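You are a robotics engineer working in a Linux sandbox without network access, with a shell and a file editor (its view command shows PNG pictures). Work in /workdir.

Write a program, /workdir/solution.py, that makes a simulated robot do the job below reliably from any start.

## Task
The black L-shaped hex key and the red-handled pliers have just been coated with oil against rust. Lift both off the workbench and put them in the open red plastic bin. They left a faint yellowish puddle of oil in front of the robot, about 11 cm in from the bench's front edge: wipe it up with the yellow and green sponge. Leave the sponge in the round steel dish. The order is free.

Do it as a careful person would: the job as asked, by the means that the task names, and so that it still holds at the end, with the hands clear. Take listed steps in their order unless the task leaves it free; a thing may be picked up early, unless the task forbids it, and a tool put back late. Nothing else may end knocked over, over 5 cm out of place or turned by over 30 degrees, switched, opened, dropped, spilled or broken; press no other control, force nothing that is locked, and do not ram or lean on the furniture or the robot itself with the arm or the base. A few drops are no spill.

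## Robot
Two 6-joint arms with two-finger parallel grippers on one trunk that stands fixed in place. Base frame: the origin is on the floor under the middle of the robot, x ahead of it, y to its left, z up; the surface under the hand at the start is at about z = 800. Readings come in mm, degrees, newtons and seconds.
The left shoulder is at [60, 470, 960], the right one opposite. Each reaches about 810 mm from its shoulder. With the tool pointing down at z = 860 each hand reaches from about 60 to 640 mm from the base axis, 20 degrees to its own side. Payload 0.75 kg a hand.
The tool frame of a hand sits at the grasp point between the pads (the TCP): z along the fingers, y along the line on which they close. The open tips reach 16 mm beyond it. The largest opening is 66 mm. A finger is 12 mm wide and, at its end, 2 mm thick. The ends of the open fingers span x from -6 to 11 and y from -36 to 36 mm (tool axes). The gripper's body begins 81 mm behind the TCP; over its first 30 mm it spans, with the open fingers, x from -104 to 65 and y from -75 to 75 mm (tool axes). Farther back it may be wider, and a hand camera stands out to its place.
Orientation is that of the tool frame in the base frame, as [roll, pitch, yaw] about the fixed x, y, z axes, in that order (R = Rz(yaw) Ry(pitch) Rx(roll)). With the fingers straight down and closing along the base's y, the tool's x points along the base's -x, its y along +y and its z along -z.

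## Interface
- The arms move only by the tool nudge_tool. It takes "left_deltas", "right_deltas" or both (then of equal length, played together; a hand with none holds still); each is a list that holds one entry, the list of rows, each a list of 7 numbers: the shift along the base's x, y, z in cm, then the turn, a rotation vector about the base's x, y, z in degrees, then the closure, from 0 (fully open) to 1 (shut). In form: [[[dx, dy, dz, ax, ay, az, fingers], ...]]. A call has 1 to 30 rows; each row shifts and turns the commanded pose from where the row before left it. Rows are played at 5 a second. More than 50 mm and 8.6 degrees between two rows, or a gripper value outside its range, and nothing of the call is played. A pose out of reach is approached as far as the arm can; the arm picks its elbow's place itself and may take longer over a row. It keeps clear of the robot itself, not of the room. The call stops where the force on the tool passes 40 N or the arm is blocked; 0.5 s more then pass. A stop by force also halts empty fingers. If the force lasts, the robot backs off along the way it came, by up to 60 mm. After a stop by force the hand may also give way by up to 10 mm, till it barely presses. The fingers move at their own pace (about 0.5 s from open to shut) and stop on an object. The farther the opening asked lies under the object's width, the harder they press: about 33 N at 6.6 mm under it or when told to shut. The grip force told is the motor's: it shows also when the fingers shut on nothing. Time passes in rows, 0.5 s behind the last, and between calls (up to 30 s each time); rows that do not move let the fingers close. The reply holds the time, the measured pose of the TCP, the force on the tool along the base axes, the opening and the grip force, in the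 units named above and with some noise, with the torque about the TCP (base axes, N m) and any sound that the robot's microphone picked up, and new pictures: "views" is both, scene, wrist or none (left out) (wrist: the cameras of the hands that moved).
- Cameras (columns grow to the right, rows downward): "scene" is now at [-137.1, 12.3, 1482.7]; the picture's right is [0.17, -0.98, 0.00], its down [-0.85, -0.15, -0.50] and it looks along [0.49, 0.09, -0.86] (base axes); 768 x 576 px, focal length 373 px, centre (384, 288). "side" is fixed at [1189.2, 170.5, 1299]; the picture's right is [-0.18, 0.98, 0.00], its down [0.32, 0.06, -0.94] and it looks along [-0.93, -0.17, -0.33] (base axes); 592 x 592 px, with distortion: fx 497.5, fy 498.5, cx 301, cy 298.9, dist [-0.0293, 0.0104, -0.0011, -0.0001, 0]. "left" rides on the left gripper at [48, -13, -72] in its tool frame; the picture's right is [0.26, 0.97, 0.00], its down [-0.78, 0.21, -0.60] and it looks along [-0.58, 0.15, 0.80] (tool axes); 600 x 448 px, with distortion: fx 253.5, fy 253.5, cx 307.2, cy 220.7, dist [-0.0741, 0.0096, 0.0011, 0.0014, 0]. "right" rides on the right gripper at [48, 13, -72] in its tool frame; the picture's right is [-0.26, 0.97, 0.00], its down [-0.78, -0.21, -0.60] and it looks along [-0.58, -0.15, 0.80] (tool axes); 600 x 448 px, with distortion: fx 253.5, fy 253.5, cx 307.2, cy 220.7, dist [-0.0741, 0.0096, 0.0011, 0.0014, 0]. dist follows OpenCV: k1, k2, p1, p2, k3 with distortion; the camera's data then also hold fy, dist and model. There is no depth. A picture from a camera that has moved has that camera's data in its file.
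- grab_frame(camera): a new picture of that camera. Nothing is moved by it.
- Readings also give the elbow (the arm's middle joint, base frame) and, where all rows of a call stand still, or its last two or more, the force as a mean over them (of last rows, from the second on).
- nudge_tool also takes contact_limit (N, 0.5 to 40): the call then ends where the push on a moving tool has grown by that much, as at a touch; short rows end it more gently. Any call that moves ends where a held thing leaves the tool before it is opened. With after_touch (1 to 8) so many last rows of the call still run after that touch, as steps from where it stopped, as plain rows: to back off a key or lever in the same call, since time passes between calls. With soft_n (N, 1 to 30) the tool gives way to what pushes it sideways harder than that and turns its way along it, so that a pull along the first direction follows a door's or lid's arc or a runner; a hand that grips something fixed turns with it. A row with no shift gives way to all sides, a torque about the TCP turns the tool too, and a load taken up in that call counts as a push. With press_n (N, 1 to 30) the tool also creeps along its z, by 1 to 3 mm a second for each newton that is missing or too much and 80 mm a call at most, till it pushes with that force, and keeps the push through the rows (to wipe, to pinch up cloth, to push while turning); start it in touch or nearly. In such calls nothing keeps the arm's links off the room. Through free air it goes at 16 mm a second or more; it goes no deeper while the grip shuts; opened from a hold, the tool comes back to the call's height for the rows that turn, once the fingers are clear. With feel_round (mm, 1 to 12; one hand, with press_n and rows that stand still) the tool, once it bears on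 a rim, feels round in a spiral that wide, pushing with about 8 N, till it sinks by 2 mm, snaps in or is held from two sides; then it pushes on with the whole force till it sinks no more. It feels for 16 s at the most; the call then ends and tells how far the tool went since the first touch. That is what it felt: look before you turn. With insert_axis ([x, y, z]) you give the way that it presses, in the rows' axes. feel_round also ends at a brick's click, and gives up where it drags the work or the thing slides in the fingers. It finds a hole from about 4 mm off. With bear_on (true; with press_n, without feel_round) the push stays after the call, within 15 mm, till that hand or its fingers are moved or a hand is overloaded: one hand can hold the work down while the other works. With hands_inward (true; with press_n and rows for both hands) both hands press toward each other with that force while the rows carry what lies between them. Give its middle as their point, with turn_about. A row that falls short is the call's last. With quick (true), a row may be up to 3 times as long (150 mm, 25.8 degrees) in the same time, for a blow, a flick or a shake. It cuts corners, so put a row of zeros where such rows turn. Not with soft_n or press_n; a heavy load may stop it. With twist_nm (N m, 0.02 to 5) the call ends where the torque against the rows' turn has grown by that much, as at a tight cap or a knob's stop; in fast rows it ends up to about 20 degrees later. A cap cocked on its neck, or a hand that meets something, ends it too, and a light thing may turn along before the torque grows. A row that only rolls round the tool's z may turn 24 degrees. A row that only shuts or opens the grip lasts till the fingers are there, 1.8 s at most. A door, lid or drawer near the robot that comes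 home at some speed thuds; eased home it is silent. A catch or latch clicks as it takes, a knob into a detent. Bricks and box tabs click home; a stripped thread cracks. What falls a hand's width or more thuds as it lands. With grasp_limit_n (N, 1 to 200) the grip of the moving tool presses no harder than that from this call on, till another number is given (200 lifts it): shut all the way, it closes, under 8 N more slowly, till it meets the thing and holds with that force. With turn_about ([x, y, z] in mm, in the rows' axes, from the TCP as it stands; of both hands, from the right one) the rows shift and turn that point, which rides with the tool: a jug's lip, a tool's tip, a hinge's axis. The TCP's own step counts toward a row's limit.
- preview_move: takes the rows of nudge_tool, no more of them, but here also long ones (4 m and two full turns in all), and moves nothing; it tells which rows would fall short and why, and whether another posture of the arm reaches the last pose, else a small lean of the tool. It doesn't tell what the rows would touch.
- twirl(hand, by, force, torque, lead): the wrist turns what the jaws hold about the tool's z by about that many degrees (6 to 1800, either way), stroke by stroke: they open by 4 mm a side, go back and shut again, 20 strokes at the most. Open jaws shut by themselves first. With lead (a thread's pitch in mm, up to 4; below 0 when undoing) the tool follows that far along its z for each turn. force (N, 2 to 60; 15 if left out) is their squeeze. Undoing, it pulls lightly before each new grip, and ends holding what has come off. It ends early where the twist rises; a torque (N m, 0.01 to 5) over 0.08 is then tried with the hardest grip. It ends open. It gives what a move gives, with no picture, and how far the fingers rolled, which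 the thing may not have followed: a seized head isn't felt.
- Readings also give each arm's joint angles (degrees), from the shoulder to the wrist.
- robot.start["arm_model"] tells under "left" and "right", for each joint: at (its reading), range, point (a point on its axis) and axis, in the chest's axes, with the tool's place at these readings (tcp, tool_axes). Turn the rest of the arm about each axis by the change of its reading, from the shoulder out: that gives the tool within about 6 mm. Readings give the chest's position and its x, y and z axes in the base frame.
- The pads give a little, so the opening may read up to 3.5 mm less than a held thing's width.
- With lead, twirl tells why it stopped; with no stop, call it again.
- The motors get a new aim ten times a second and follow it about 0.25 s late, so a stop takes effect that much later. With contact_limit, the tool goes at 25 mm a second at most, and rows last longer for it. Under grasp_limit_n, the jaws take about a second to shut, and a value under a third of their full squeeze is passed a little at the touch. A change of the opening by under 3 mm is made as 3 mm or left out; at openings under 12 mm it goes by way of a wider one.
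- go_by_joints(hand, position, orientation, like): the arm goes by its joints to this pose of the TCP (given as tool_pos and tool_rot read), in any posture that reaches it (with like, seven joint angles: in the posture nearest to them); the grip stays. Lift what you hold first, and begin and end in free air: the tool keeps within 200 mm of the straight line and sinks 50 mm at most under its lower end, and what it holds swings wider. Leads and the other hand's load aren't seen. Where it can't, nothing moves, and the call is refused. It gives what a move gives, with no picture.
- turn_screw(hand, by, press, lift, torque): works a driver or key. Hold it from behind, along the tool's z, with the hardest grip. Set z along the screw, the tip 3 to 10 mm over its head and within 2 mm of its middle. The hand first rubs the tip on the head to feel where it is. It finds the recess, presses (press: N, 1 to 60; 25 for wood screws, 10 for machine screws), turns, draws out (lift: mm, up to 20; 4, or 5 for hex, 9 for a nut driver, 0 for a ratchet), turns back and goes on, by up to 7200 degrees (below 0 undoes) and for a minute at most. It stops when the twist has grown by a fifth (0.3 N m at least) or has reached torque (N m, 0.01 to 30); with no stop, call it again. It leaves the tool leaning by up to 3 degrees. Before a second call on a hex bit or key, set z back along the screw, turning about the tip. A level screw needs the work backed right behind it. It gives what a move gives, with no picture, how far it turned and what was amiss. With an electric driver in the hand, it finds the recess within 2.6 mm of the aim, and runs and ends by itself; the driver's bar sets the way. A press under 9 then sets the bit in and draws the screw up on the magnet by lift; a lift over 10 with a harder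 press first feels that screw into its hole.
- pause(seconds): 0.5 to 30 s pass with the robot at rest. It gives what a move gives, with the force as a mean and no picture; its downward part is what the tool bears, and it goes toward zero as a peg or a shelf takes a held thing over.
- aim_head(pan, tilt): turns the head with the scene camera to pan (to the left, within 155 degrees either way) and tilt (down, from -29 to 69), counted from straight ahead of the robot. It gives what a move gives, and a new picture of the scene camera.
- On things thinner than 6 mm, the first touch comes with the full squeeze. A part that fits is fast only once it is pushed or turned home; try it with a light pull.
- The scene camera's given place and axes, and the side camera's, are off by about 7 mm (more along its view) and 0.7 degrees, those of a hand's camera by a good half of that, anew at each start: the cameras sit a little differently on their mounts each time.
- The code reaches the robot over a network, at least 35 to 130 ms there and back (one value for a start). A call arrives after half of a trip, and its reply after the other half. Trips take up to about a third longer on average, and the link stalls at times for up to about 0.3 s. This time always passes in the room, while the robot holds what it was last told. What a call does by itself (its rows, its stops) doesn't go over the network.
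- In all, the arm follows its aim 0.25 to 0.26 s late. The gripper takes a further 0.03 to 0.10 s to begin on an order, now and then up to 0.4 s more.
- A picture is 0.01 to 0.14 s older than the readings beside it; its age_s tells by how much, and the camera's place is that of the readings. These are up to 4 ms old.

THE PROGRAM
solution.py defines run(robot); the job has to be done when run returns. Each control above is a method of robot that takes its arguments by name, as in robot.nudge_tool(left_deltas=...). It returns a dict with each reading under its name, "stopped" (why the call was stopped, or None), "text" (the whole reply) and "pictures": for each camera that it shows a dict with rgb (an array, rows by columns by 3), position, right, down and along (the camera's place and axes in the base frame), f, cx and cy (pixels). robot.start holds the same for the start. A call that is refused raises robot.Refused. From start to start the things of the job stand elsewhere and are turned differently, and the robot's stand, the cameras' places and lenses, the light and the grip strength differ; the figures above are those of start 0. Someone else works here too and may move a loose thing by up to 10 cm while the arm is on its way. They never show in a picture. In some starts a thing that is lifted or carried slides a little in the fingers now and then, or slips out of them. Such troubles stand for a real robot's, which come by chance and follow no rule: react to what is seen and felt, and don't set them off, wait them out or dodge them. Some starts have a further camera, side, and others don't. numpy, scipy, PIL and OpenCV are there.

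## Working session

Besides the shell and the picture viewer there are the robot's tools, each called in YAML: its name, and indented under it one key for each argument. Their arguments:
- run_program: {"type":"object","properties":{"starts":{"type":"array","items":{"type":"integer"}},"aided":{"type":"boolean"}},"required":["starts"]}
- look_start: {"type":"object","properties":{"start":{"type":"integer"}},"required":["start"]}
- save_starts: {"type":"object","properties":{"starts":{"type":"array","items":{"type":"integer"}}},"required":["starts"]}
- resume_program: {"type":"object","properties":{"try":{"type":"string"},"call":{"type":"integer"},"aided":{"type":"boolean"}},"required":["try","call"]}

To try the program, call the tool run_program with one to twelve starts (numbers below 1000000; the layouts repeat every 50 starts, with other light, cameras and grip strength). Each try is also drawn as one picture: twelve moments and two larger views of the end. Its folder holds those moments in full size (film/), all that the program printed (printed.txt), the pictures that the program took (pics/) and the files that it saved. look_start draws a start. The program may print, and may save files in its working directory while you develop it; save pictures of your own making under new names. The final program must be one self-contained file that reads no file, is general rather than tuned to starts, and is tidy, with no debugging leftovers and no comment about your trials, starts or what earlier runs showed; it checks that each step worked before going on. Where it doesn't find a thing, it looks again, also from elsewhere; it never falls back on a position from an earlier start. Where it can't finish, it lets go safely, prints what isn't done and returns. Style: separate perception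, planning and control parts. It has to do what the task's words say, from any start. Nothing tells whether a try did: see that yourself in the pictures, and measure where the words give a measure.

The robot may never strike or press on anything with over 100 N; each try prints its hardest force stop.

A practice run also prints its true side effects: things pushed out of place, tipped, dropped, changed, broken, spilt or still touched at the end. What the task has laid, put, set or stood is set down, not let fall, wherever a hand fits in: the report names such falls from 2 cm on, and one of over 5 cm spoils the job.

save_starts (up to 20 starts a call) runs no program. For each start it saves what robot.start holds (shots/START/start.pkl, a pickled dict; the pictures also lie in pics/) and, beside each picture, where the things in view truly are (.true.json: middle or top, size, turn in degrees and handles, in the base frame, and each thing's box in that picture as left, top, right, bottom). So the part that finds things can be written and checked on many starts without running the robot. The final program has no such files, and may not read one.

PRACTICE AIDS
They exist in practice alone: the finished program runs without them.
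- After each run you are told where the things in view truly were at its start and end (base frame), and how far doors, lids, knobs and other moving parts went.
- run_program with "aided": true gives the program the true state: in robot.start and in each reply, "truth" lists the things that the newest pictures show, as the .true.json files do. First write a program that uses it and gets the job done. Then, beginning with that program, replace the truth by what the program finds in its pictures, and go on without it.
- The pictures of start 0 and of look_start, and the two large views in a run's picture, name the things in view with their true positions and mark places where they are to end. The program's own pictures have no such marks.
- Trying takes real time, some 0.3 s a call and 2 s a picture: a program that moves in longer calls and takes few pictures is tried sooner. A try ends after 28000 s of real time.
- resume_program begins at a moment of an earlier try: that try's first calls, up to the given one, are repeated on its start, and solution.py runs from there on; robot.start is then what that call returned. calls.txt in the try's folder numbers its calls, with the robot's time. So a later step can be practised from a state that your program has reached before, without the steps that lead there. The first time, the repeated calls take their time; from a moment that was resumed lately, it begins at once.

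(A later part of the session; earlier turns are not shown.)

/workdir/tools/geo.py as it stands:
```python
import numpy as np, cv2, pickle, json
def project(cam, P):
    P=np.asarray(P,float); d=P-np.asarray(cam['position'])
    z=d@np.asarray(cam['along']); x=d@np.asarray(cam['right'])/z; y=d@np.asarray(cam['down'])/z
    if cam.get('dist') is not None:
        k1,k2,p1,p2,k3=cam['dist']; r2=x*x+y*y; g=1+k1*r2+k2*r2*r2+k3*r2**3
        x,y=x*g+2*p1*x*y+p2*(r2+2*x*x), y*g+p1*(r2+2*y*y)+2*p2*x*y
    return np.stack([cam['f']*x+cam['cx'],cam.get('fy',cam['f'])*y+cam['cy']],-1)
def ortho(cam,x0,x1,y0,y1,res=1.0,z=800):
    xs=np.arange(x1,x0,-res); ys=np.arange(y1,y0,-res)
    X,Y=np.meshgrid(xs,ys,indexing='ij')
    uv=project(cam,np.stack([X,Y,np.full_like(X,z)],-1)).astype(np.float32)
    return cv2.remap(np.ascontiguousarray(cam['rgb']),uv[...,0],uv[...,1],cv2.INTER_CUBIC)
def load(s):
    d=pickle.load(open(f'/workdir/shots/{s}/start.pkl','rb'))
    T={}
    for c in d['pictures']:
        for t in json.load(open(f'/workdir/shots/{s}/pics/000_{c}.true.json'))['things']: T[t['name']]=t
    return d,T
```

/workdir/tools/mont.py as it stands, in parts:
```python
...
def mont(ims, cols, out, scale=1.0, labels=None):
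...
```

View /workdir/view/a.png

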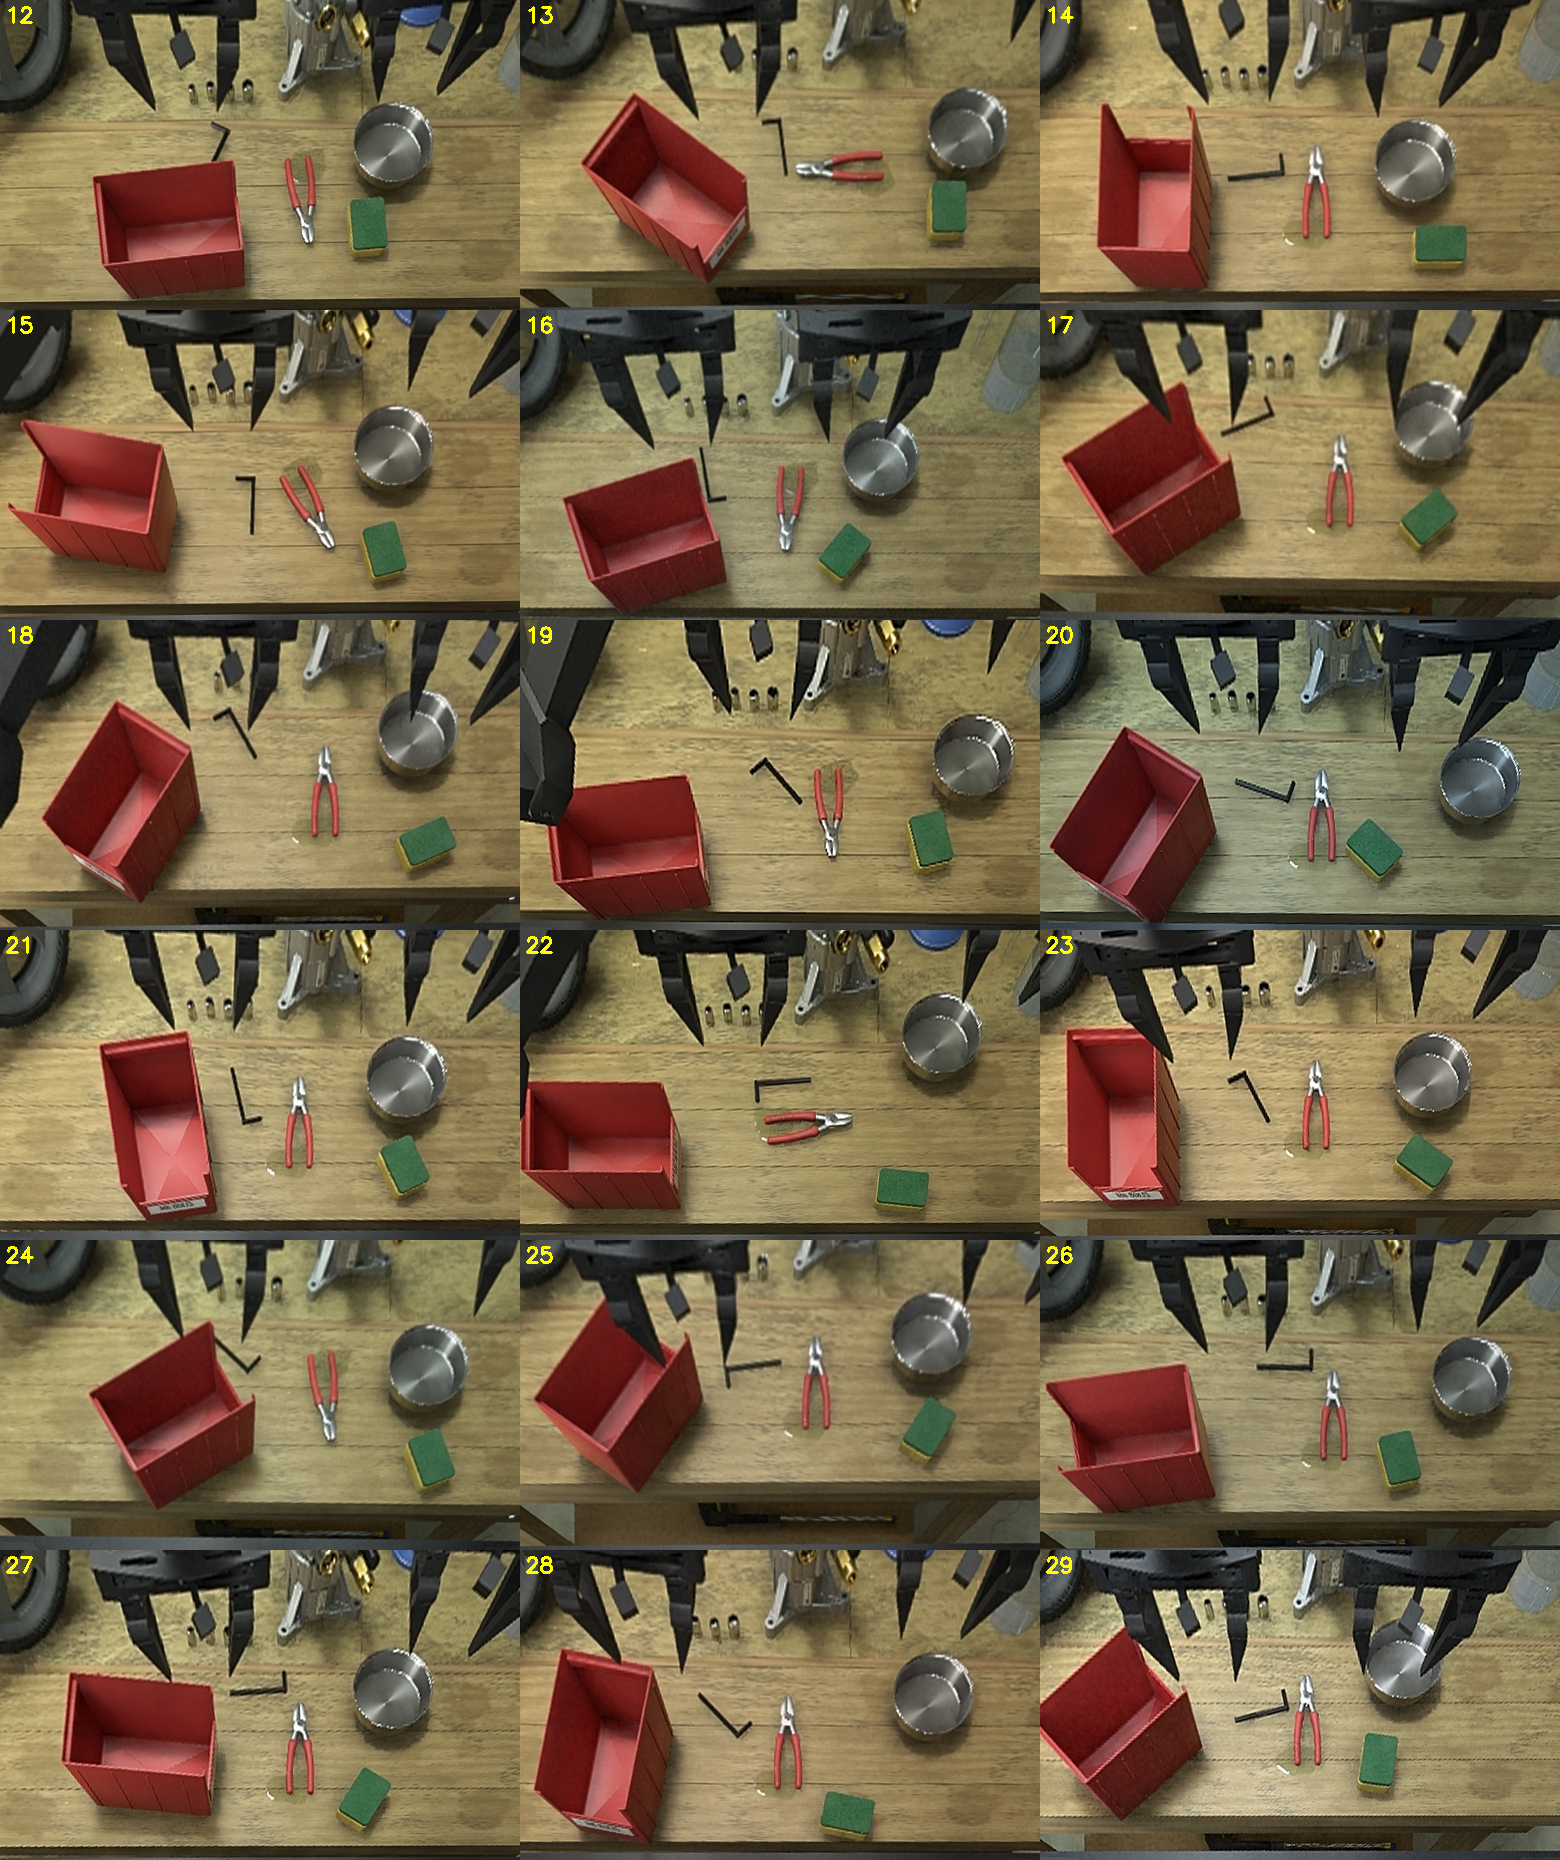

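```bash
cd /workdir; cat > tools/reg.py <<'E'
import numpy as np, cv2
from scipy.spatial.transform import Rotation as Rot
from scipy.optimize import least_squares
BENCH=800.
class Grid:
    def __init__(s,centre,half,res):
        s.res=res; half=np.broadcast_to(half,2); s.origin=np.array(centre[:2],float)-half
        s.shape=tuple(int(2*h/res)+1 for h in half)
    def xy(s,ij): return s.origin+np.asarray(ij)*s.res
    def points(s,z):
        ij=np.moveaxis(np.indices(s.shape),0,-1)
        return np.dstack([s.xy(ij),np.full(s.shape,z)])
class View:
    def __init__(s,pic):
        s.rgb=np.ascontiguousarray(pic['rgb']); s.p=np.array(pic['position'],float)
        s.R=Rot.from_matrix(np.array([pic['right'],pic['down'],pic['along']]).T).as_matrix()
        s.f=np.array([pic['f'],pic.get('fy',pic['f'])]); s.c=np.array([pic['cx'],pic['cy']])
        s.dist=pic.get('dist')
        l=np.log(cv2.GaussianBlur(s.rgb.astype(np.float32),(0,0),0.6)+4)
        s.feat=np.dstack([l[...,0]-l[...,1],l[...,2]-l[...,1],l[...,1]])
        o,ok=s.top(Grid((420,0),(180,500),6),BENCH)
        m=ok&(o[...,0]>-0.12)&(o[...,0]<0.3)&(o[...,1]<-0.17)&(o[...,2]>3.9)
        s.feat-=np.median(o[m],0)
    def project(s,P,p=None,R=None):
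        c=(P-(s.p if p is None else p))@(s.R if R is None else R)
        z=np.maximum(c[...,2],1e-3); x=np.clip(c[...,0]/z,-2,2); y=np.clip(c[...,1]/z,-2,2)
        if s.dist is not None:
            k1,k2,p1,p2,k3=s.dist; r2=x*x+y*y; g=1+r2*(k1+r2*(k2+r2*k3))
            x,y=x*g+2*p1*x*y+p2*(r2+2*x*x), y*g+p1*(r2+2*y*y)+2*p2*x*y
        return np.stack([x,y],-1)*s.f+s.c
    def top(s,grid,z,img=None):
        uv=s.project(grid.points(z)).astype(np.float32); h,w=s.rgb.shape[:2]
        ok=(uv[...,0]>1)&(uv[...,0]<w-2)&(uv[...,1]>1)&(uv[...,1]<h-2)
        return cv2.remap(s.feat if img is None else img,uv[...,0],uv[...,1],cv2.INTER_LINEAR),ok
def wood(f): return (np.abs(f[...,0])<0.11)&(f[...,1]<0.13)&(f[...,1]>-0.25)&(f[...,2]>-0.85)&(f[...,2]<0.45)
def grain(view,grid,fine):
    m=cv2.morphologyEx(wood(view.feat).astype(np.uint8),cv2.MORPH_CLOSE,np.ones((2,2),np.uint8))
    m=cv2.erode(m,np.ones((5,5),np.uint8)).astype(np.float32)
    f,ok=view.top(grid,BENCH); w=(view.top(grid,BENCH,m)[0]>0.99)&ok
    w=w.astype(np.float32); L=f[...,2]*w
    def sm(s): s/=grid.res; return cv2.GaussianBlur(L,(0,0),s)/(cv2.GaussianBlur(w,(0,0),s)+1e-4)
    g=(sm(fine)-sm(9.))*w
    sd=np.sqrt(cv2.GaussianBlur(g*g,(0,0),20/grid.res)/(cv2.GaussianBlur(w,(0,0),20/grid.res)+1e-3))+0.01
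    return np.clip(g/sd,-2,2),w
def register(view,ref,dbg=None):
    p0,R0=view.p.copy(),view.R.copy()
    h=p0[2]-BENCH
    look=p0+R0[:,2]*h/max(-R0[2,2],0.5)*0.5
    grid=Grid(look,min(300,1.3*h+40),2.0)
    B,wb=grain(ref,grid,1.5)
    x=np.zeros(6)
    for reach,n in ((max(25,0.13*h),30),(10,26),(6,26)):
        A,wa=grain(view,grid,2.2)
        r=int(reach/grid.res); P=[];Q=[];S=[]
        Bp=np.pad(B,r); wbp=np.pad(wb,r)
        for i in range(0,grid.shape[0]-n,n//2):
            for j in range(0,grid.shape[1]-n,n//2):
                w=wa[i:i+n,j:j+n]
                if w.mean()<0.55 or wb[i:i+n,j:j+n].mean()<0.5: continue
                a=A[i:i+n,j:j+n]; b=Bp[i:i+n+2*r,j:j+n+2*r]
                c=cv2.matchTemplate(b,a,cv2.TM_CCORR)/np.sqrt((a*a).sum()*np.maximum(cv2.matchTemplate(b*b,w,cv2.TM_CCORR),0.2*n*n))
                u,v=np.unravel_index(c.argmax(),c.shape)
                if c[u,v]<0.3 or not(0<u<2*r and 0<v<2*r): continue
                du=0.5*(c[u-1,v]-c[u+1,v])/(c[u-1,v]-2*c[u,v]+c[u+1,v]); dv=0.5*(c[u,v-1]-c[u,v+1])/(c[u,v-1]-2*c[u,v]+c[u,v+1])
                ij=np.array([i,j])+(np.argwhere(w>0).mean(0))
                P.append(grid.xy(ij)); Q.append(grid.xy(ij+[u+du-r,v+dv-r])); S.append(c[u,v])
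        if len(P)<6: view.p,view.R=p0,R0; return None
        P=np.array(P);Q=np.array(Q);S=np.array(S)
        rays=(np.c_[P,np.full(len(P),BENCH)]-view.p)@view.R
        def miss(x):
            d=rays@(Rot.from_rotvec(x[3:]).as_matrix()@R0).T; p=p0+x[:3]
            return p[:2]+d[:,:2]*((BENCH-p[2])/d[:,2:])-Q
        def res(x,sc):
            e=miss(x); e=e*np.sqrt(np.log1p((e*e).sum(1)/sc**2)/((e*e).sum(1)+1e-9))[:,None]*S[:,None]*2
            return np.r_[e.ravel(),x[:3]/10,x[3:]/0.07]
        for sc in ((12,6,3) if reach>10 else (3,1.5)):
            x=least_squares(res,x,args=(sc,),x_scale=[5,5,5,.03,.03,.03],method='lm',max_nfev=200).x
        view.p=p0+x[:3]; view.R=Rot.from_rotvec(x[3:]).as_matrix()@R0
        e=np.linalg.norm(miss(x),axis=1)
        if dbg is not None: dbg.append((len(P),int((e<3).sum()),round(float(np.median(S)),2),round(float(np.median(e)),2)))
    if dbg is not None: dbg.append((A,B))
    return x
E
cat > tools/t_reg.py <<'E'
import sys,pickle,time
sys.path.insert(0,'tools')
from geo import load; from reg import *; from mont import mont
np.set_printoptions(precision=1,suppress=True,linewidth=200)
d,T=load(0); ref=View(d['pictures']['scene'])
log=pickle.load(open('runs/003_start0/log.pkl','rb'))
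ims=[]
for tag,r in log:
    for h in ('left','right'):
        if h in r.get('pictures',{}):
            v=View(r['pictures'][h]); dbg=[]; t=time.time(); p0,R0=v.p.copy(),v.R.copy(); x=register(v,ref,dbg)
            tcp=np.array(r[h+'_tool_pos'])
            if x is None: print('fail',dbg); continue
            print(h,tcp,'dcam',x[:3],'rot',np.degrees(x[3:]),'dtcp',v.p+v.R@R0.T@(tcp-p0)-tcp,dbg[:-1],round(time.time()-t,2))
            A,B=dbg[-1]; ims.append(cv2.resize((np.dstack([A,B,B])*55+128).astype(np.uint8),(400,400)))
mont(ims,4,'view/a.png')
for s in range(30):
    d,T=load(s); ref=View(d['pictures']['scene'])
    for h in ('left','right'):
        v=View(d['pictures'][h]); dbg=[];p0,R0=v.p.copy(),v.R.copy(); x=register(v,ref,dbg); tcp=np.array(d[h+'_tool_pos'])
        if x is None: print(s,h,'fail',dbg); continue
        print(s,h,'dcam',x[:3],'rot',np.degrees(x[3:]),'dtcp',v.p+v.R@R0.T@(tcp-p0)-tcp,dbg[:-1])
E
python3 tools/t_reg.py
```

```text
left [ 275.7   94.9 1102. ] dcam [-1.6 -0.3 -1.6] rot [-0.5 -0.5 -0.3] dtcp [-0.9 -1.2 -1.4] [(103, 95, 0.89, 0.66), (133, 123, 0.91, 0.61), (129, 122, 0.91, 0.5)] 0.22
left [ 275.8   94.6 1101.8] dcam [-1.2  0.3 -1.7] rot [-0.6 -0.5 -0.5] dtcp [-0.5 -0.9 -1.5] [(120, 109, 0.9, 0.77), (152, 139, 0.91, 0.7), (147, 141, 0.91, 0.65)] 0.21
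left [ 331.7   99.4 1018.3] dcam [ 1.7 -0.4 -1. ] rot [-0.7 -0.3 -0.3] dtcp [ 2.1 -1.5 -0.9] [(130, 114, 0.86, 0.98), (161, 145, 0.88, 0.97), (153, 145, 0.89, 0.87)] 0.22
left [332.3  98.9 949.2] dcam [ 2.7 -1.1 -1.5] rot [-0.6 -0.3 -0.2] dtcp [ 3.1 -1.9 -1.4] [(103, 89, 0.86, 0.96), (131, 119, 0.87, 0.89), (127, 122, 0.87, 0.85)] 0.25
left [332.3  98.8 899.5] dcam [ 3.3 -2.6 -2.2] rot [-0.3 -0.3  0. ] dtcp [ 3.6 -3.  -2. ] [(67, 54, 0.83, 0.97), (92, 81, 0.85, 0.89), (85, 82, 0.85, 0.83)] 0.18
left [332.1  98.9 868.6] dcam [ 4.  -1.3 -2.7] rot [-0.6 -0.4 -0. ] dtcp [ 4.4 -2.1 -2.6] [(47, 38, 0.79, 0.96), (65, 52, 0.82, 0.99), (62, 54, 0.81, 0.84)] 0.13
left [332.2  99.2 817.3] dcam [ 4.1  0.3 -3.1] rot [-1.3 -0.5  0.2] dtcp [ 4.7 -1.2 -2.9] [(19, 15, 0.69, 1.12), (23, 20, 0.68, 0.76), (23, 21, 0.66, 0.85)] 0.07
right [ 304.2 -181.7 1010.4] dcam [ 1.1 -2.1  6.2] rot [ 1.5 -1.3 -2.7] dtcp [ 2.1 -2.5  6.9] [(121, 95, 0.83, 1.13), (154, 130, 0.9, 0.74), (143, 131, 0.92, 0.63)] 0.22
right [ 339.9 -183.5 1013.7] dcam [ 0.9 -2.7  5.4] rot [ 1.4 -1.5 -2.7] dtcp [ 2.1 -3.2  6.4] [(126, 98, 0.84, 1.11), (164, 144, 0.91, 0.82), (154, 145, 0.92, 0.72)] 0.24
right [ 343.  -125.  1013.6] dcam [ 1.7 -2.5  6. ] rot [ 1.5 -1.3 -2.7] dtcp [ 2.7 -2.9  6.7] [(136, 104, 0.82, 1.2), (177, 152, 0.9, 0.8), (171, 154, 0.91, 0.75)] 0.24
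right [ 343.6 -122.8  958.6] dcam [ 2.4 -1.9  5.9] rot [ 1.5 -1.2 -2.7] dtcp [ 3.3 -2.3  6.6] [(109, 90, 0.81, 1.27), (149, 124, 0.88, 0.79), (139, 127, 0.89, 0.73)] 0.2
right [ 341.7 -123.7  954.7] dcam [1.2 1.5 6.9] rot [ 1.6 -0.4 -2.9] dtcp [4.2 2.8 8.4] [(91, 68, 0.8, 1.78), (152, 120, 0.89, 0.99), (137, 120, 0.91, 0.81)] 0.27
right [ 342.2 -124.8  953.6] dcam [ 0.9 -3.8  8.6] rot [ 1.3 -0.7 -2.6] dtcp [-0.5 -1.6  7.4] [(86, 69, 0.89, 0.85), (114, 104, 0.92, 0.66), (111, 104, 0.92, 0.63)] 0.22
0 left dcam [-1.2  1.3 -1.3] rot [-0.7 -0.4 -0.5] dtcp [-0.6 -0.  -1.1] [(140, 129, 0.88, 0.75), (179, 159, 0.91, 0.73), (169, 160, 0.91, 0.66)]
0 right dcam [-0.7 -1.8  6.3] rot [ 1.3 -1.5 -2.6] dtcp [ 0.5 -2.2  7.2] [(144, 114, 0.84, 1.17), (191, 167, 0.91, 0.81), (180, 168, 0.91, 0.77)]
1 left dcam [7.  4.7 0.5] rot [ 1.4 -1.7 -1.6] dtcp [9.6 5.  2.3] [(123, 85, 0.79, 1.4), (171, 140, 0.85, 0.97), (160, 141, 0.87, 0.83)]
1 right dcam [-1.6 -3.1 11.1] rot [2.1 0.5 5.2] dtcp [-1.4  3.9 10.4] [(119, 92, 0.77, 1.42), (169, 144, 0.86, 0.81), (160, 145, 0.87, 0.75)]
2 left dcam [ 1.5 -3.9 -9.5] rot [-0.9 -2.8  1.9] dtcp [ 4.5 -3.4 -7.4] [(125, 106, 0.84, 1.08), (162, 154, 0.88, 0.73), (160, 155, 0.89, 0.68)]
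2 right dcam [6.7 4.  9.7] rot [4.1 3.2 1.3] dtcp [ 2.8 10.3  6.5] [(132, 112, 0.87, 0.8), (196, 186, 0.91, 0.59), (193, 185, 0.91, 0.61)]
3 left dcam [ 6.4  9.  11.1] rot [ 0.9 -0.4  0.1] dtcp [ 6.9 10.3 11.7] [(161, 147, 0.88, 0.78), (219, 212, 0.9, 0.62), (216, 212, 0.9, 0.59)]
3 right dcam [4.8 3.3 0.5] rot [-2.2 -3.  -0.6] dtcp [ 8.3 -0.   3.6] [(99, 64, 0.79, 1.4), (135, 116, 0.86, 0.78), (126, 116, 0.87, 0.71)]
4 left dcam [15.6 -2.   8.4] rot [0.2 2.1 1.8] dtcp [12.5 -0.3  6.8] [(110, 93, 0.85, 1.02), (160, 142, 0.89, 0.63), (151, 142, 0.9, 0.58)]
4 right dcam [  9.3 -12.6   7. ] rot [ 0.2  0.1 -0.3] dtcp [  9.1 -12.6   6.9] [(152, 131, 0.88, 0.76), (202, 176, 0.91, 0.62), (186, 176, 0.91, 0.58)]
5 left dcam [-4.1  3.9 -6. ] rot [ 0.5  0.5 -0.6] dtcp [-4.6  4.  -6.3] [(147, 134, 0.84, 0.58), (197, 186, 0.87, 0.58), (194, 186, 0.88, 0.58)]
5 right dcam [ 2.7  3.  -6.8] rot [-0.8  0.4  2. ] dtcp [ 2.6  3.7 -6.9] [(148, 126, 0.86, 0.76), (190, 169, 0.9, 0.63), (181, 169, 0.9, 0.6)]
6 left dcam [-3.8  1.1 -6.2] rot [-1.2  1.7 -1.5] dtcp [-5.6 -1.7 -7.9] [(82, 67, 0.81, 1.13), (121, 103, 0.83, 1.02), (111, 105, 0.84, 0.95)]
6 right dcam [  0.2 -11.6  -8.7] rot [-1.   0.3  2.5] dtcp [  0.4 -10.8  -8.7] [(155, 131, 0.82, 1.0), (200, 180, 0.87, 0.73), (191, 181, 0.88, 0.7)]
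7 left dcam [ 6.2 -1.   2.5] rot [-1.1  2.7 -1.1] dtcp [ 2.9 -3.4  0.1] [(109, 92, 0.82, 0.89), (155, 140, 0.87, 0.81), (146, 139, 0.87, 0.74)]
7 right dcam [-1.6  1.6 -1.8] rot [-1.1 -3.7 -1.5] dtcp [ 2.7 -1.   1.7] [(157, 127, 0.83, 1.0), (213, 191, 0.9, 0.62), (201, 192, 0.91, 0.6)]
8 left dcam [-2.5 13.4  9.4] rot [-2.3  3.6 -2.1] dtcp [-6.8  8.7  6.1] [(126, 112, 0.86, 0.86), (190, 176, 0.91, 0.63), (183, 175, 0.91, 0.62)]
8 right dcam [-2.8  9.9 -1.7] rot [-1.3 -2.7  2. ] dtcp [ 1.1 10.   0.9] [(126, 92, 0.86, 1.32), (171, 149, 0.93, 0.69), (161, 151, 0.94, 0.66)]
9 left dcam [13.8  0.5  4.3] rot [ 5.1 -2.1  1.1] dtcp [16.1  7.7  7.6] [(125, 86, 0.85, 1.15), (189, 178, 0.91, 0.72), (182, 177, 0.93, 0.69)]
9 right dcam [13.5 -6.1  2.8] rot [-1.6 -1.4 -0.8] dtcp [15.1 -8.7  4.4] [(146, 117, 0.88, 1.3), (199, 178, 0.91, 1.09), (188, 178, 0.91, 1.04)]
10 left dcam [ 2.6  0.8 -4.5] rot [1.2 0.2 2.9] dtcp [ 1.5  4.7 -4.4] [(102, 81, 0.83, 0.99), (146, 126, 0.89, 0.79), (136, 127, 0.89, 0.74)]
10 right dcam [ 11.8  -3.  -12. ] rot [-0.9 -0.2  4.1] dtcp [ 12.9  -0.7 -11.6] [(140, 112, 0.8, 1.25), (171, 154, 0.89, 0.72), (166, 154, 0.9, 0.71)]
11 left dcam [ 3.3 16.5  6.5] rot [-0.4  1.1  1.1] dtcp [ 1.6 16.9  5.5] [(170, 161, 0.86, 1.06), (239, 226, 0.87, 1.11), (235, 227, 0.87, 1.07)]
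11 right dcam [-0.4  6.9  3.1] rot [-1.9  0.5  4.5] dtcp [-0.1  8.3  3.1] [(152, 119, 0.76, 1.41), (198, 171, 0.86, 1.25), (183, 171, 0.87, 1.16)]
12 left dcam [-9.9 -1.7  0.7] rot [ 1.4 -1.8  0.6] dtcp [-7.8  0.7  2.7] [(112, 99, 0.82, 1.13), (143, 136, 0.87, 0.81), (142, 136, 0.87, 0.78)]
12 right dcam [-10.8  -3.2   3. ] rot [-0.9 -1.5  4.4] dtcp [-8.  -0.4  4.5] [(139, 114, 0.84, 1.15), (184, 167, 0.92, 0.71), (178, 164, 0.92, 0.72)]
13 left dcam [ 1.  -3.7 -3.3] rot [-0.2 -0.3  5.2] dtcp [-0.1  0.3 -3.1] [(90, 61, 0.71, 1.66), (117, 97, 0.83, 0.87), (103, 98, 0.85, 0.68)]
13 right dcam [1.  5.6 0.3] rot [ 0.  -1.8  2.3] dtcp [3.8 7.6 1.9] [(151, 125, 0.86, 0.9), (200, 182, 0.91, 0.64), (196, 183, 0.91, 0.6)]
14 left dcam [-3.7  5.6 12. ] rot [-2.7  2.7  1.8] dtcp [-7.6  3.6  9.2] [(125, 103, 0.84, 1.0), (174, 150, 0.89, 0.81), (166, 152, 0.89, 0.74)]
14 right dcam [ 0.7 -0.9  8.4] rot [-2.1 -4.2  6.1] dtcp [ 7.2  1.9 12.6] [(110, 48, 0.61, 4.79), (189, 162, 0.87, 0.91), (177, 164, 0.89, 0.72)]
15 left dcam [-6.8 -7.3 -0.8] rot [-1.2 -1.4 -0.5] dtcp [-5.  -9.3  0.1] [(144, 128, 0.89, 0.83), (208, 189, 0.9, 0.8), (197, 188, 0.91, 0.74)]
15 right dcam [-5.1  5.2  3.7] rot [ 3.3 -0.3 -4.4] dtcp [-5.7  5.8  3.2] [(156, 125, 0.81, 1.2), (203, 184, 0.93, 0.69), (199, 187, 0.93, 0.71)]
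16 left dcam [-11.6  -0.3  -5.8] rot [-0.8  2.1  3.3] dtcp [-15.2   1.3  -7.7] [(80, 57, 0.82, 1.28), (126, 109, 0.87, 0.74), (117, 109, 0.89, 0.67)]
16 right dcam [-15.    6.3 -15.8] rot [-0.6 -1.8  3.2] dtcp [-12.    8.3 -14.2] [(132, 106, 0.83, 1.06), (173, 150, 0.9, 0.8), (164, 150, 0.91, 0.78)]
17 left dcam [2.1 4.9 5.6] rot [ 2.  -0.4  1.4] dtcp [2.2 8.5 6.5] [(88, 56, 0.76, 1.76), (102, 82, 0.78, 1.2), (97, 84, 0.79, 1.03)]
17 right dcam [-3.1 -3.3 13.5] rot [ 3.1  4.9 -3.4] dtcp [-10.4  -1.9   9. ] [(79, 39, 0.7, 3.03), (143, 114, 0.83, 1.37), (137, 119, 0.84, 1.17)]
18 left dcam [-2.6 -9.1 -7.5] rot [ 2.5 -2.2  3.4] dtcp [-0.8 -3.2 -5. ] [(97, 70, 0.79, 1.3), (120, 107, 0.86, 0.76), (117, 106, 0.87, 0.77)]
18 right dcam [1.4 5.7 1.1] rot [ 0.6  0.4 -3.3] dtcp [0.1 3.8 0.6] [(117, 88, 0.81, 1.2), (154, 129, 0.87, 0.87), (140, 128, 0.88, 0.76)]
19 left dcam [-0.3 -4.4  3.7] rot [-2.  -0.6 -7.1] dtcp [  1.6 -12.9   3.8] [(111, 70, 0.69, 2.1), (195, 178, 0.89, 0.71), (189, 179, 0.89, 0.65)]
19 right dcam [-2.7 -4.7  8.4] rot [ 1.  -0.8 -1.7] dtcp [-2.1 -4.8  8.8] [(157, 139, 0.86, 0.88), (210, 197, 0.9, 0.61), (207, 197, 0.91, 0.59)]
20 left dcam [ -3.8 -12.8  -4.9] rot [ 0.3 -2.6  0.4] dtcp [ -0.7 -12.   -2.6] [(118, 90, 0.81, 1.03), (154, 137, 0.85, 0.75), (145, 137, 0.86, 0.73)]
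20 right dcam [  0.3 -18.7  -4. ] rot [-0.5 -0.4  3.5] dtcp [  1.6 -16.4  -3.6] [(156, 134, 0.82, 0.91), (205, 191, 0.89, 0.67), (201, 192, 0.9, 0.64)]
21 left dcam [-4.1 -0.3 -5.4] rot [ 2.  -3.8  2.2] dtcp [-0.   4.2 -1.5] [(103, 71, 0.75, 1.54), (126, 115, 0.85, 0.96), (124, 115, 0.85, 0.89)]
21 right dcam [-3.6  2.2  3. ] rot [-0.8 -2.5  1.1] dtcp [-0.3  2.1  5.3] [(144, 109, 0.84, 1.22), (183, 163, 0.9, 0.76), (174, 164, 0.92, 0.66)]
22 left dcam [-0.3 10.4 -1.6] rot [1.1 0.2 1.6] dtcp [-1.  13.2 -1.5] [(145, 124, 0.88, 0.66), (202, 184, 0.9, 0.65), (192, 184, 0.9, 0.63)]
22 right dcam [-0.8  7.3  1.2] rot [3.1 0.3 1.6] dtcp [-1.  12.6  0.4] [(153, 123, 0.89, 0.7), (210, 200, 0.93, 0.46), (209, 201, 0.94, 0.45)]
23 left dcam [ -3.1 -10.7  -6.2] rot [-1.8  0.4  2.6] dtcp [ -4.3 -10.9  -7. ] [(101, 90, 0.82, 1.09), (138, 125, 0.87, 0.84), (129, 123, 0.87, 0.8)]
23 right dcam [-4.7 10.3 -1.2] rot [-0.1 -0.7 -2.2] dtcp [-4.4  8.3 -0.6] [(141, 113, 0.85, 0.82), (175, 157, 0.87, 0.64), (167, 158, 0.88, 0.61)]
24 left dcam [ 6.9  3.2 -1.9] rot [ 0.1 -0.8 -3.3] dtcp [ 8.7  0.5 -1.2] [(86, 61, 0.8, 1.6), (97, 89, 0.86, 0.87), (94, 90, 0.86, 0.88)]
24 right dcam [ 3.6 -1.   1.7] rot [ 1.9 -0.6 -2.6] dtcp [ 3.8 -0.7  1.7] [(150, 112, 0.83, 1.3), (171, 156, 0.91, 0.9), (168, 160, 0.91, 0.88)]
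25 left dcam [1.  7.4 4.1] rot [-2.9  1.8  1. ] dtcp [-1.5  4.5  2.1] [(87, 56, 0.79, 1.63), (103, 82, 0.87, 1.04), (97, 84, 0.87, 0.91)]
25 right dcam [9.7 4.8 1.6] rot [-3.4  0.3 -1.6] dtcp [ 8.8 -0.7  2.3] [(120, 90, 0.83, 1.24), (167, 136, 0.85, 1.03), (155, 137, 0.86, 0.91)]
26 left dcam [-6.7  1.   3.3] rot [ 0.5 -1.3  2.4] dtcp [-5.7  3.6  4.5] [(120, 94, 0.82, 1.24), (159, 139, 0.85, 0.94), (153, 141, 0.86, 0.85)]
26 right dcam [ 1.1 10.9 -9.3] rot [-1.5 -0.8  0.6] dtcp [ 2.3  9.5 -8.3] [(154, 129, 0.85, 0.97), (189, 177, 0.88, 0.97), (183, 179, 0.89, 0.93)]
27 left dcam [-10.8 -10.2   0.7] rot [-0.7 -0.8  5.2] dtcp [-11.2  -6.8   1.1] [(101, 77, 0.78, 1.51), (141, 121, 0.88, 0.94), (132, 121, 0.89, 0.77)]
27 right dcam [-5.1 -6.  10.1] rot [ 1.6  3.6 -0.4] dtcp [-9.8 -4.2  6.9] [(137, 108, 0.87, 0.83), (204, 178, 0.91, 0.68), (191, 179, 0.92, 0.57)]
28 left dcam [ 3.4 22.7 16.1] rot [ 2.8  1.5 -4.3] dtcp [ 2.6 22.7 15.6] [(106, 90, 0.77, 1.3), (144, 129, 0.87, 0.95), (137, 129, 0.88, 0.93)]
28 right dcam [-0.9 11.3  1.3] rot [ 1.1 -2.   0. ] dtcp [ 1.6 12.7  2.7] [(159, 132, 0.86, 1.18), (208, 186, 0.91, 0.95), (199, 184, 0.91, 0.9)]
29 left dcam [-6.1 -0.4 -5.1] rot [-3.1  0.5 -2.2] dtcp [-6.3 -6.3 -6.1] [(96, 72, 0.85, 0.95), (139, 116, 0.88, 1.02), (129, 119, 0.87, 0.94)]
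29 right dcam [  0.4   6.1 -19.1] rot [ 1.9 -2.1 -1.1] dtcp [  2.8   7.5 -17.8] [(125, 90, 0.83, 1.16), (161, 136, 0.89, 0.76), (151, 138, 0.89, 0.72)]
```

View /workdir/view/a.png

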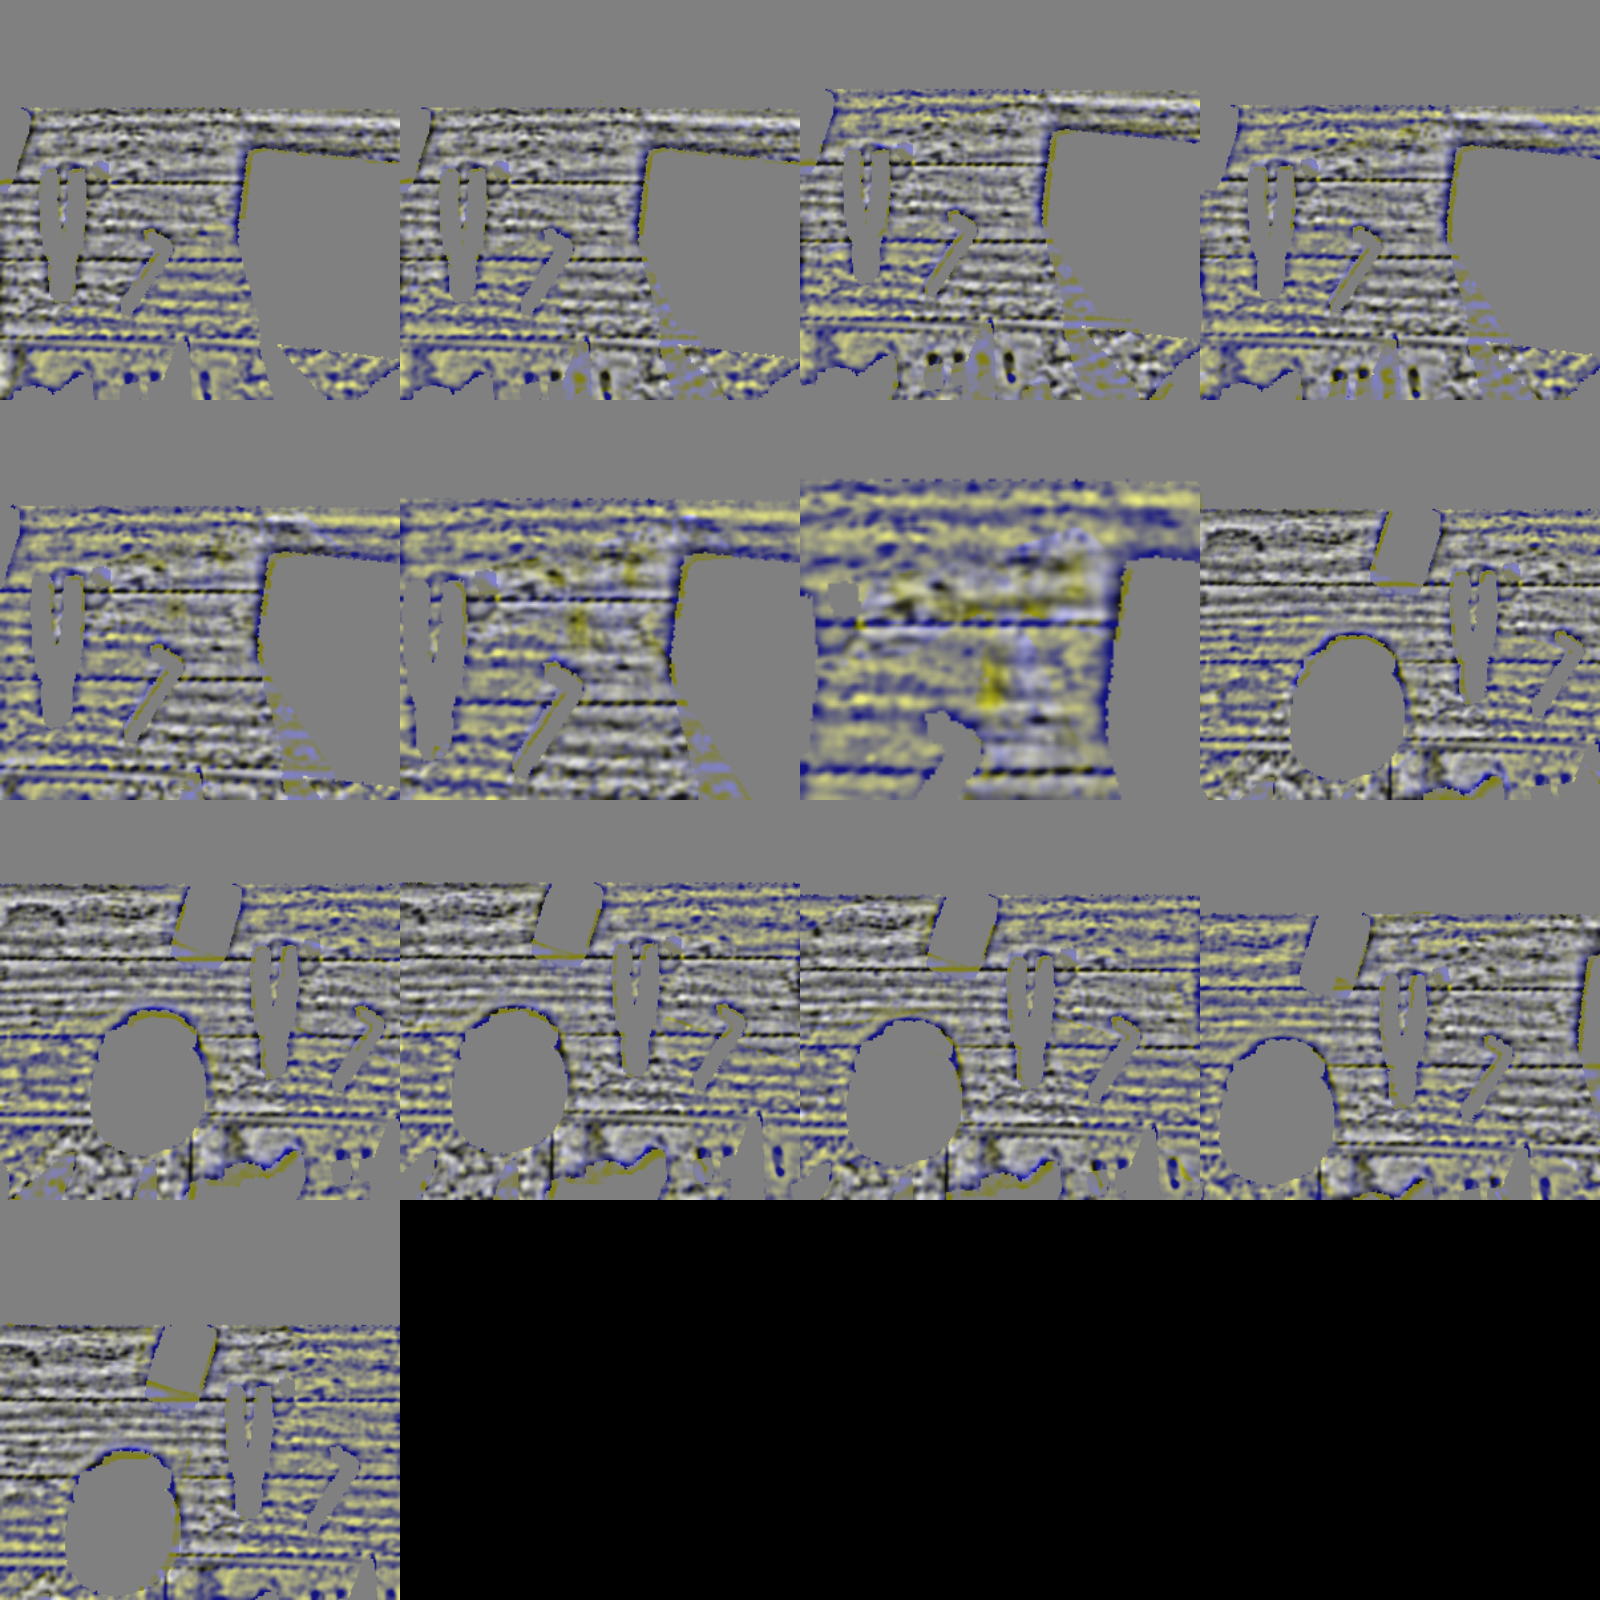

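```bash
cd /workdir; cat > tools/t_tip.py <<'E'
import sys,pickle,time
sys.path.insert(0,'tools')
from geo import load; from reg import *; from mont import mont
np.set_printoptions(precision=2,suppress=True,linewidth=200)
ims=[]
for h in ('left','right'):
    acc=[]
    for s in range(30):
        d,T=load(s); v=View(d['pictures'][h]); acc.append(np.clip((v.feat[...,2]+1.2)/0.5,0,1))
        R=Rot.from_euler('xyz',d[h+'_tool_rot'],degrees=True).as_matrix(); p=np.array(d[h+'_tool_pos'])
        if s<3: print(h,R.T@(v.p-p),(R.T@v.R).T.ravel(),v.f,v.c,v.dist,d[h+'_width'])
        if s in (0,1,4):
            im=cv2.resize(v.rgb[110:250,180:450,::-1],None,fx=3,fy=3,interpolation=cv2.INTER_CUBIC); im=(255*(im/255.)**0.6).astype(np.uint8)
            for y in (-33,33):
                for x in (-6,6):
                    uv=(v.project(p+R@[x,y,16])-[180,110]+0.5)*3
                    cv2.circle(im,tuple(int(a) for a in uv),3,(0,0,255) if x>0 else (255,0,0),-1)
            ims.append(im)
    ims.append(cv2.cvtColor(cv2.resize((np.mean(acc,0)*255).astype(np.uint8)[110:250,180:450],None,fx=3,fy=3),cv2.COLOR_GRAY2BGR))
mont(ims,2,'view/a.png')
E
python3 tools/t_tip.py
```

```text
left [ 47.98 -12.85 -72.48] [ 0.26  0.97 -0.   -0.78  0.2  -0.6  -0.58  0.15  0.8 ] [253.5 253.5] [307.2 220.7] [-0.07  0.01  0.    0.    0.  ] 65.9
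left [ 48.18 -13.2  -72.73] [ 0.26  0.97  0.   -0.78  0.21 -0.6  -0.58  0.15  0.8 ] [253.5 253.5] [307.2 220.7] [-0.07  0.01  0.    0.    0.  ] 65.9
left [ 48.08 -13.11 -72.71] [ 0.25  0.97  0.   -0.78  0.2  -0.6  -0.58  0.15  0.8 ] [253.5 253.5] [307.2 220.7] [-0.07  0.01  0.    0.    0.  ] 66.0
right [ 47.69  12.77 -73.16] [-0.26  0.97 -0.   -0.78 -0.21 -0.6  -0.58 -0.15  0.8 ] [253.5 253.5] [307.2 220.7] [-0.07  0.01  0.    0.    0.  ] 65.9
right [ 48.18  12.44 -72.88] [-0.26  0.97 -0.   -0.78 -0.21 -0.6  -0.58 -0.15  0.8 ] [253.5 253.5] [307.2 220.7] [-0.07  0.01  0.    0.    0.  ] 65.9
right [ 47.45  11.96 -71.76] [-0.26  0.97 -0.   -0.77 -0.21 -0.6  -0.58 -0.15  0.8 ] [253.5 253.5] [307.2 220.7] [-0.07  0.01  0.    0.    0.  ] 66.0
```

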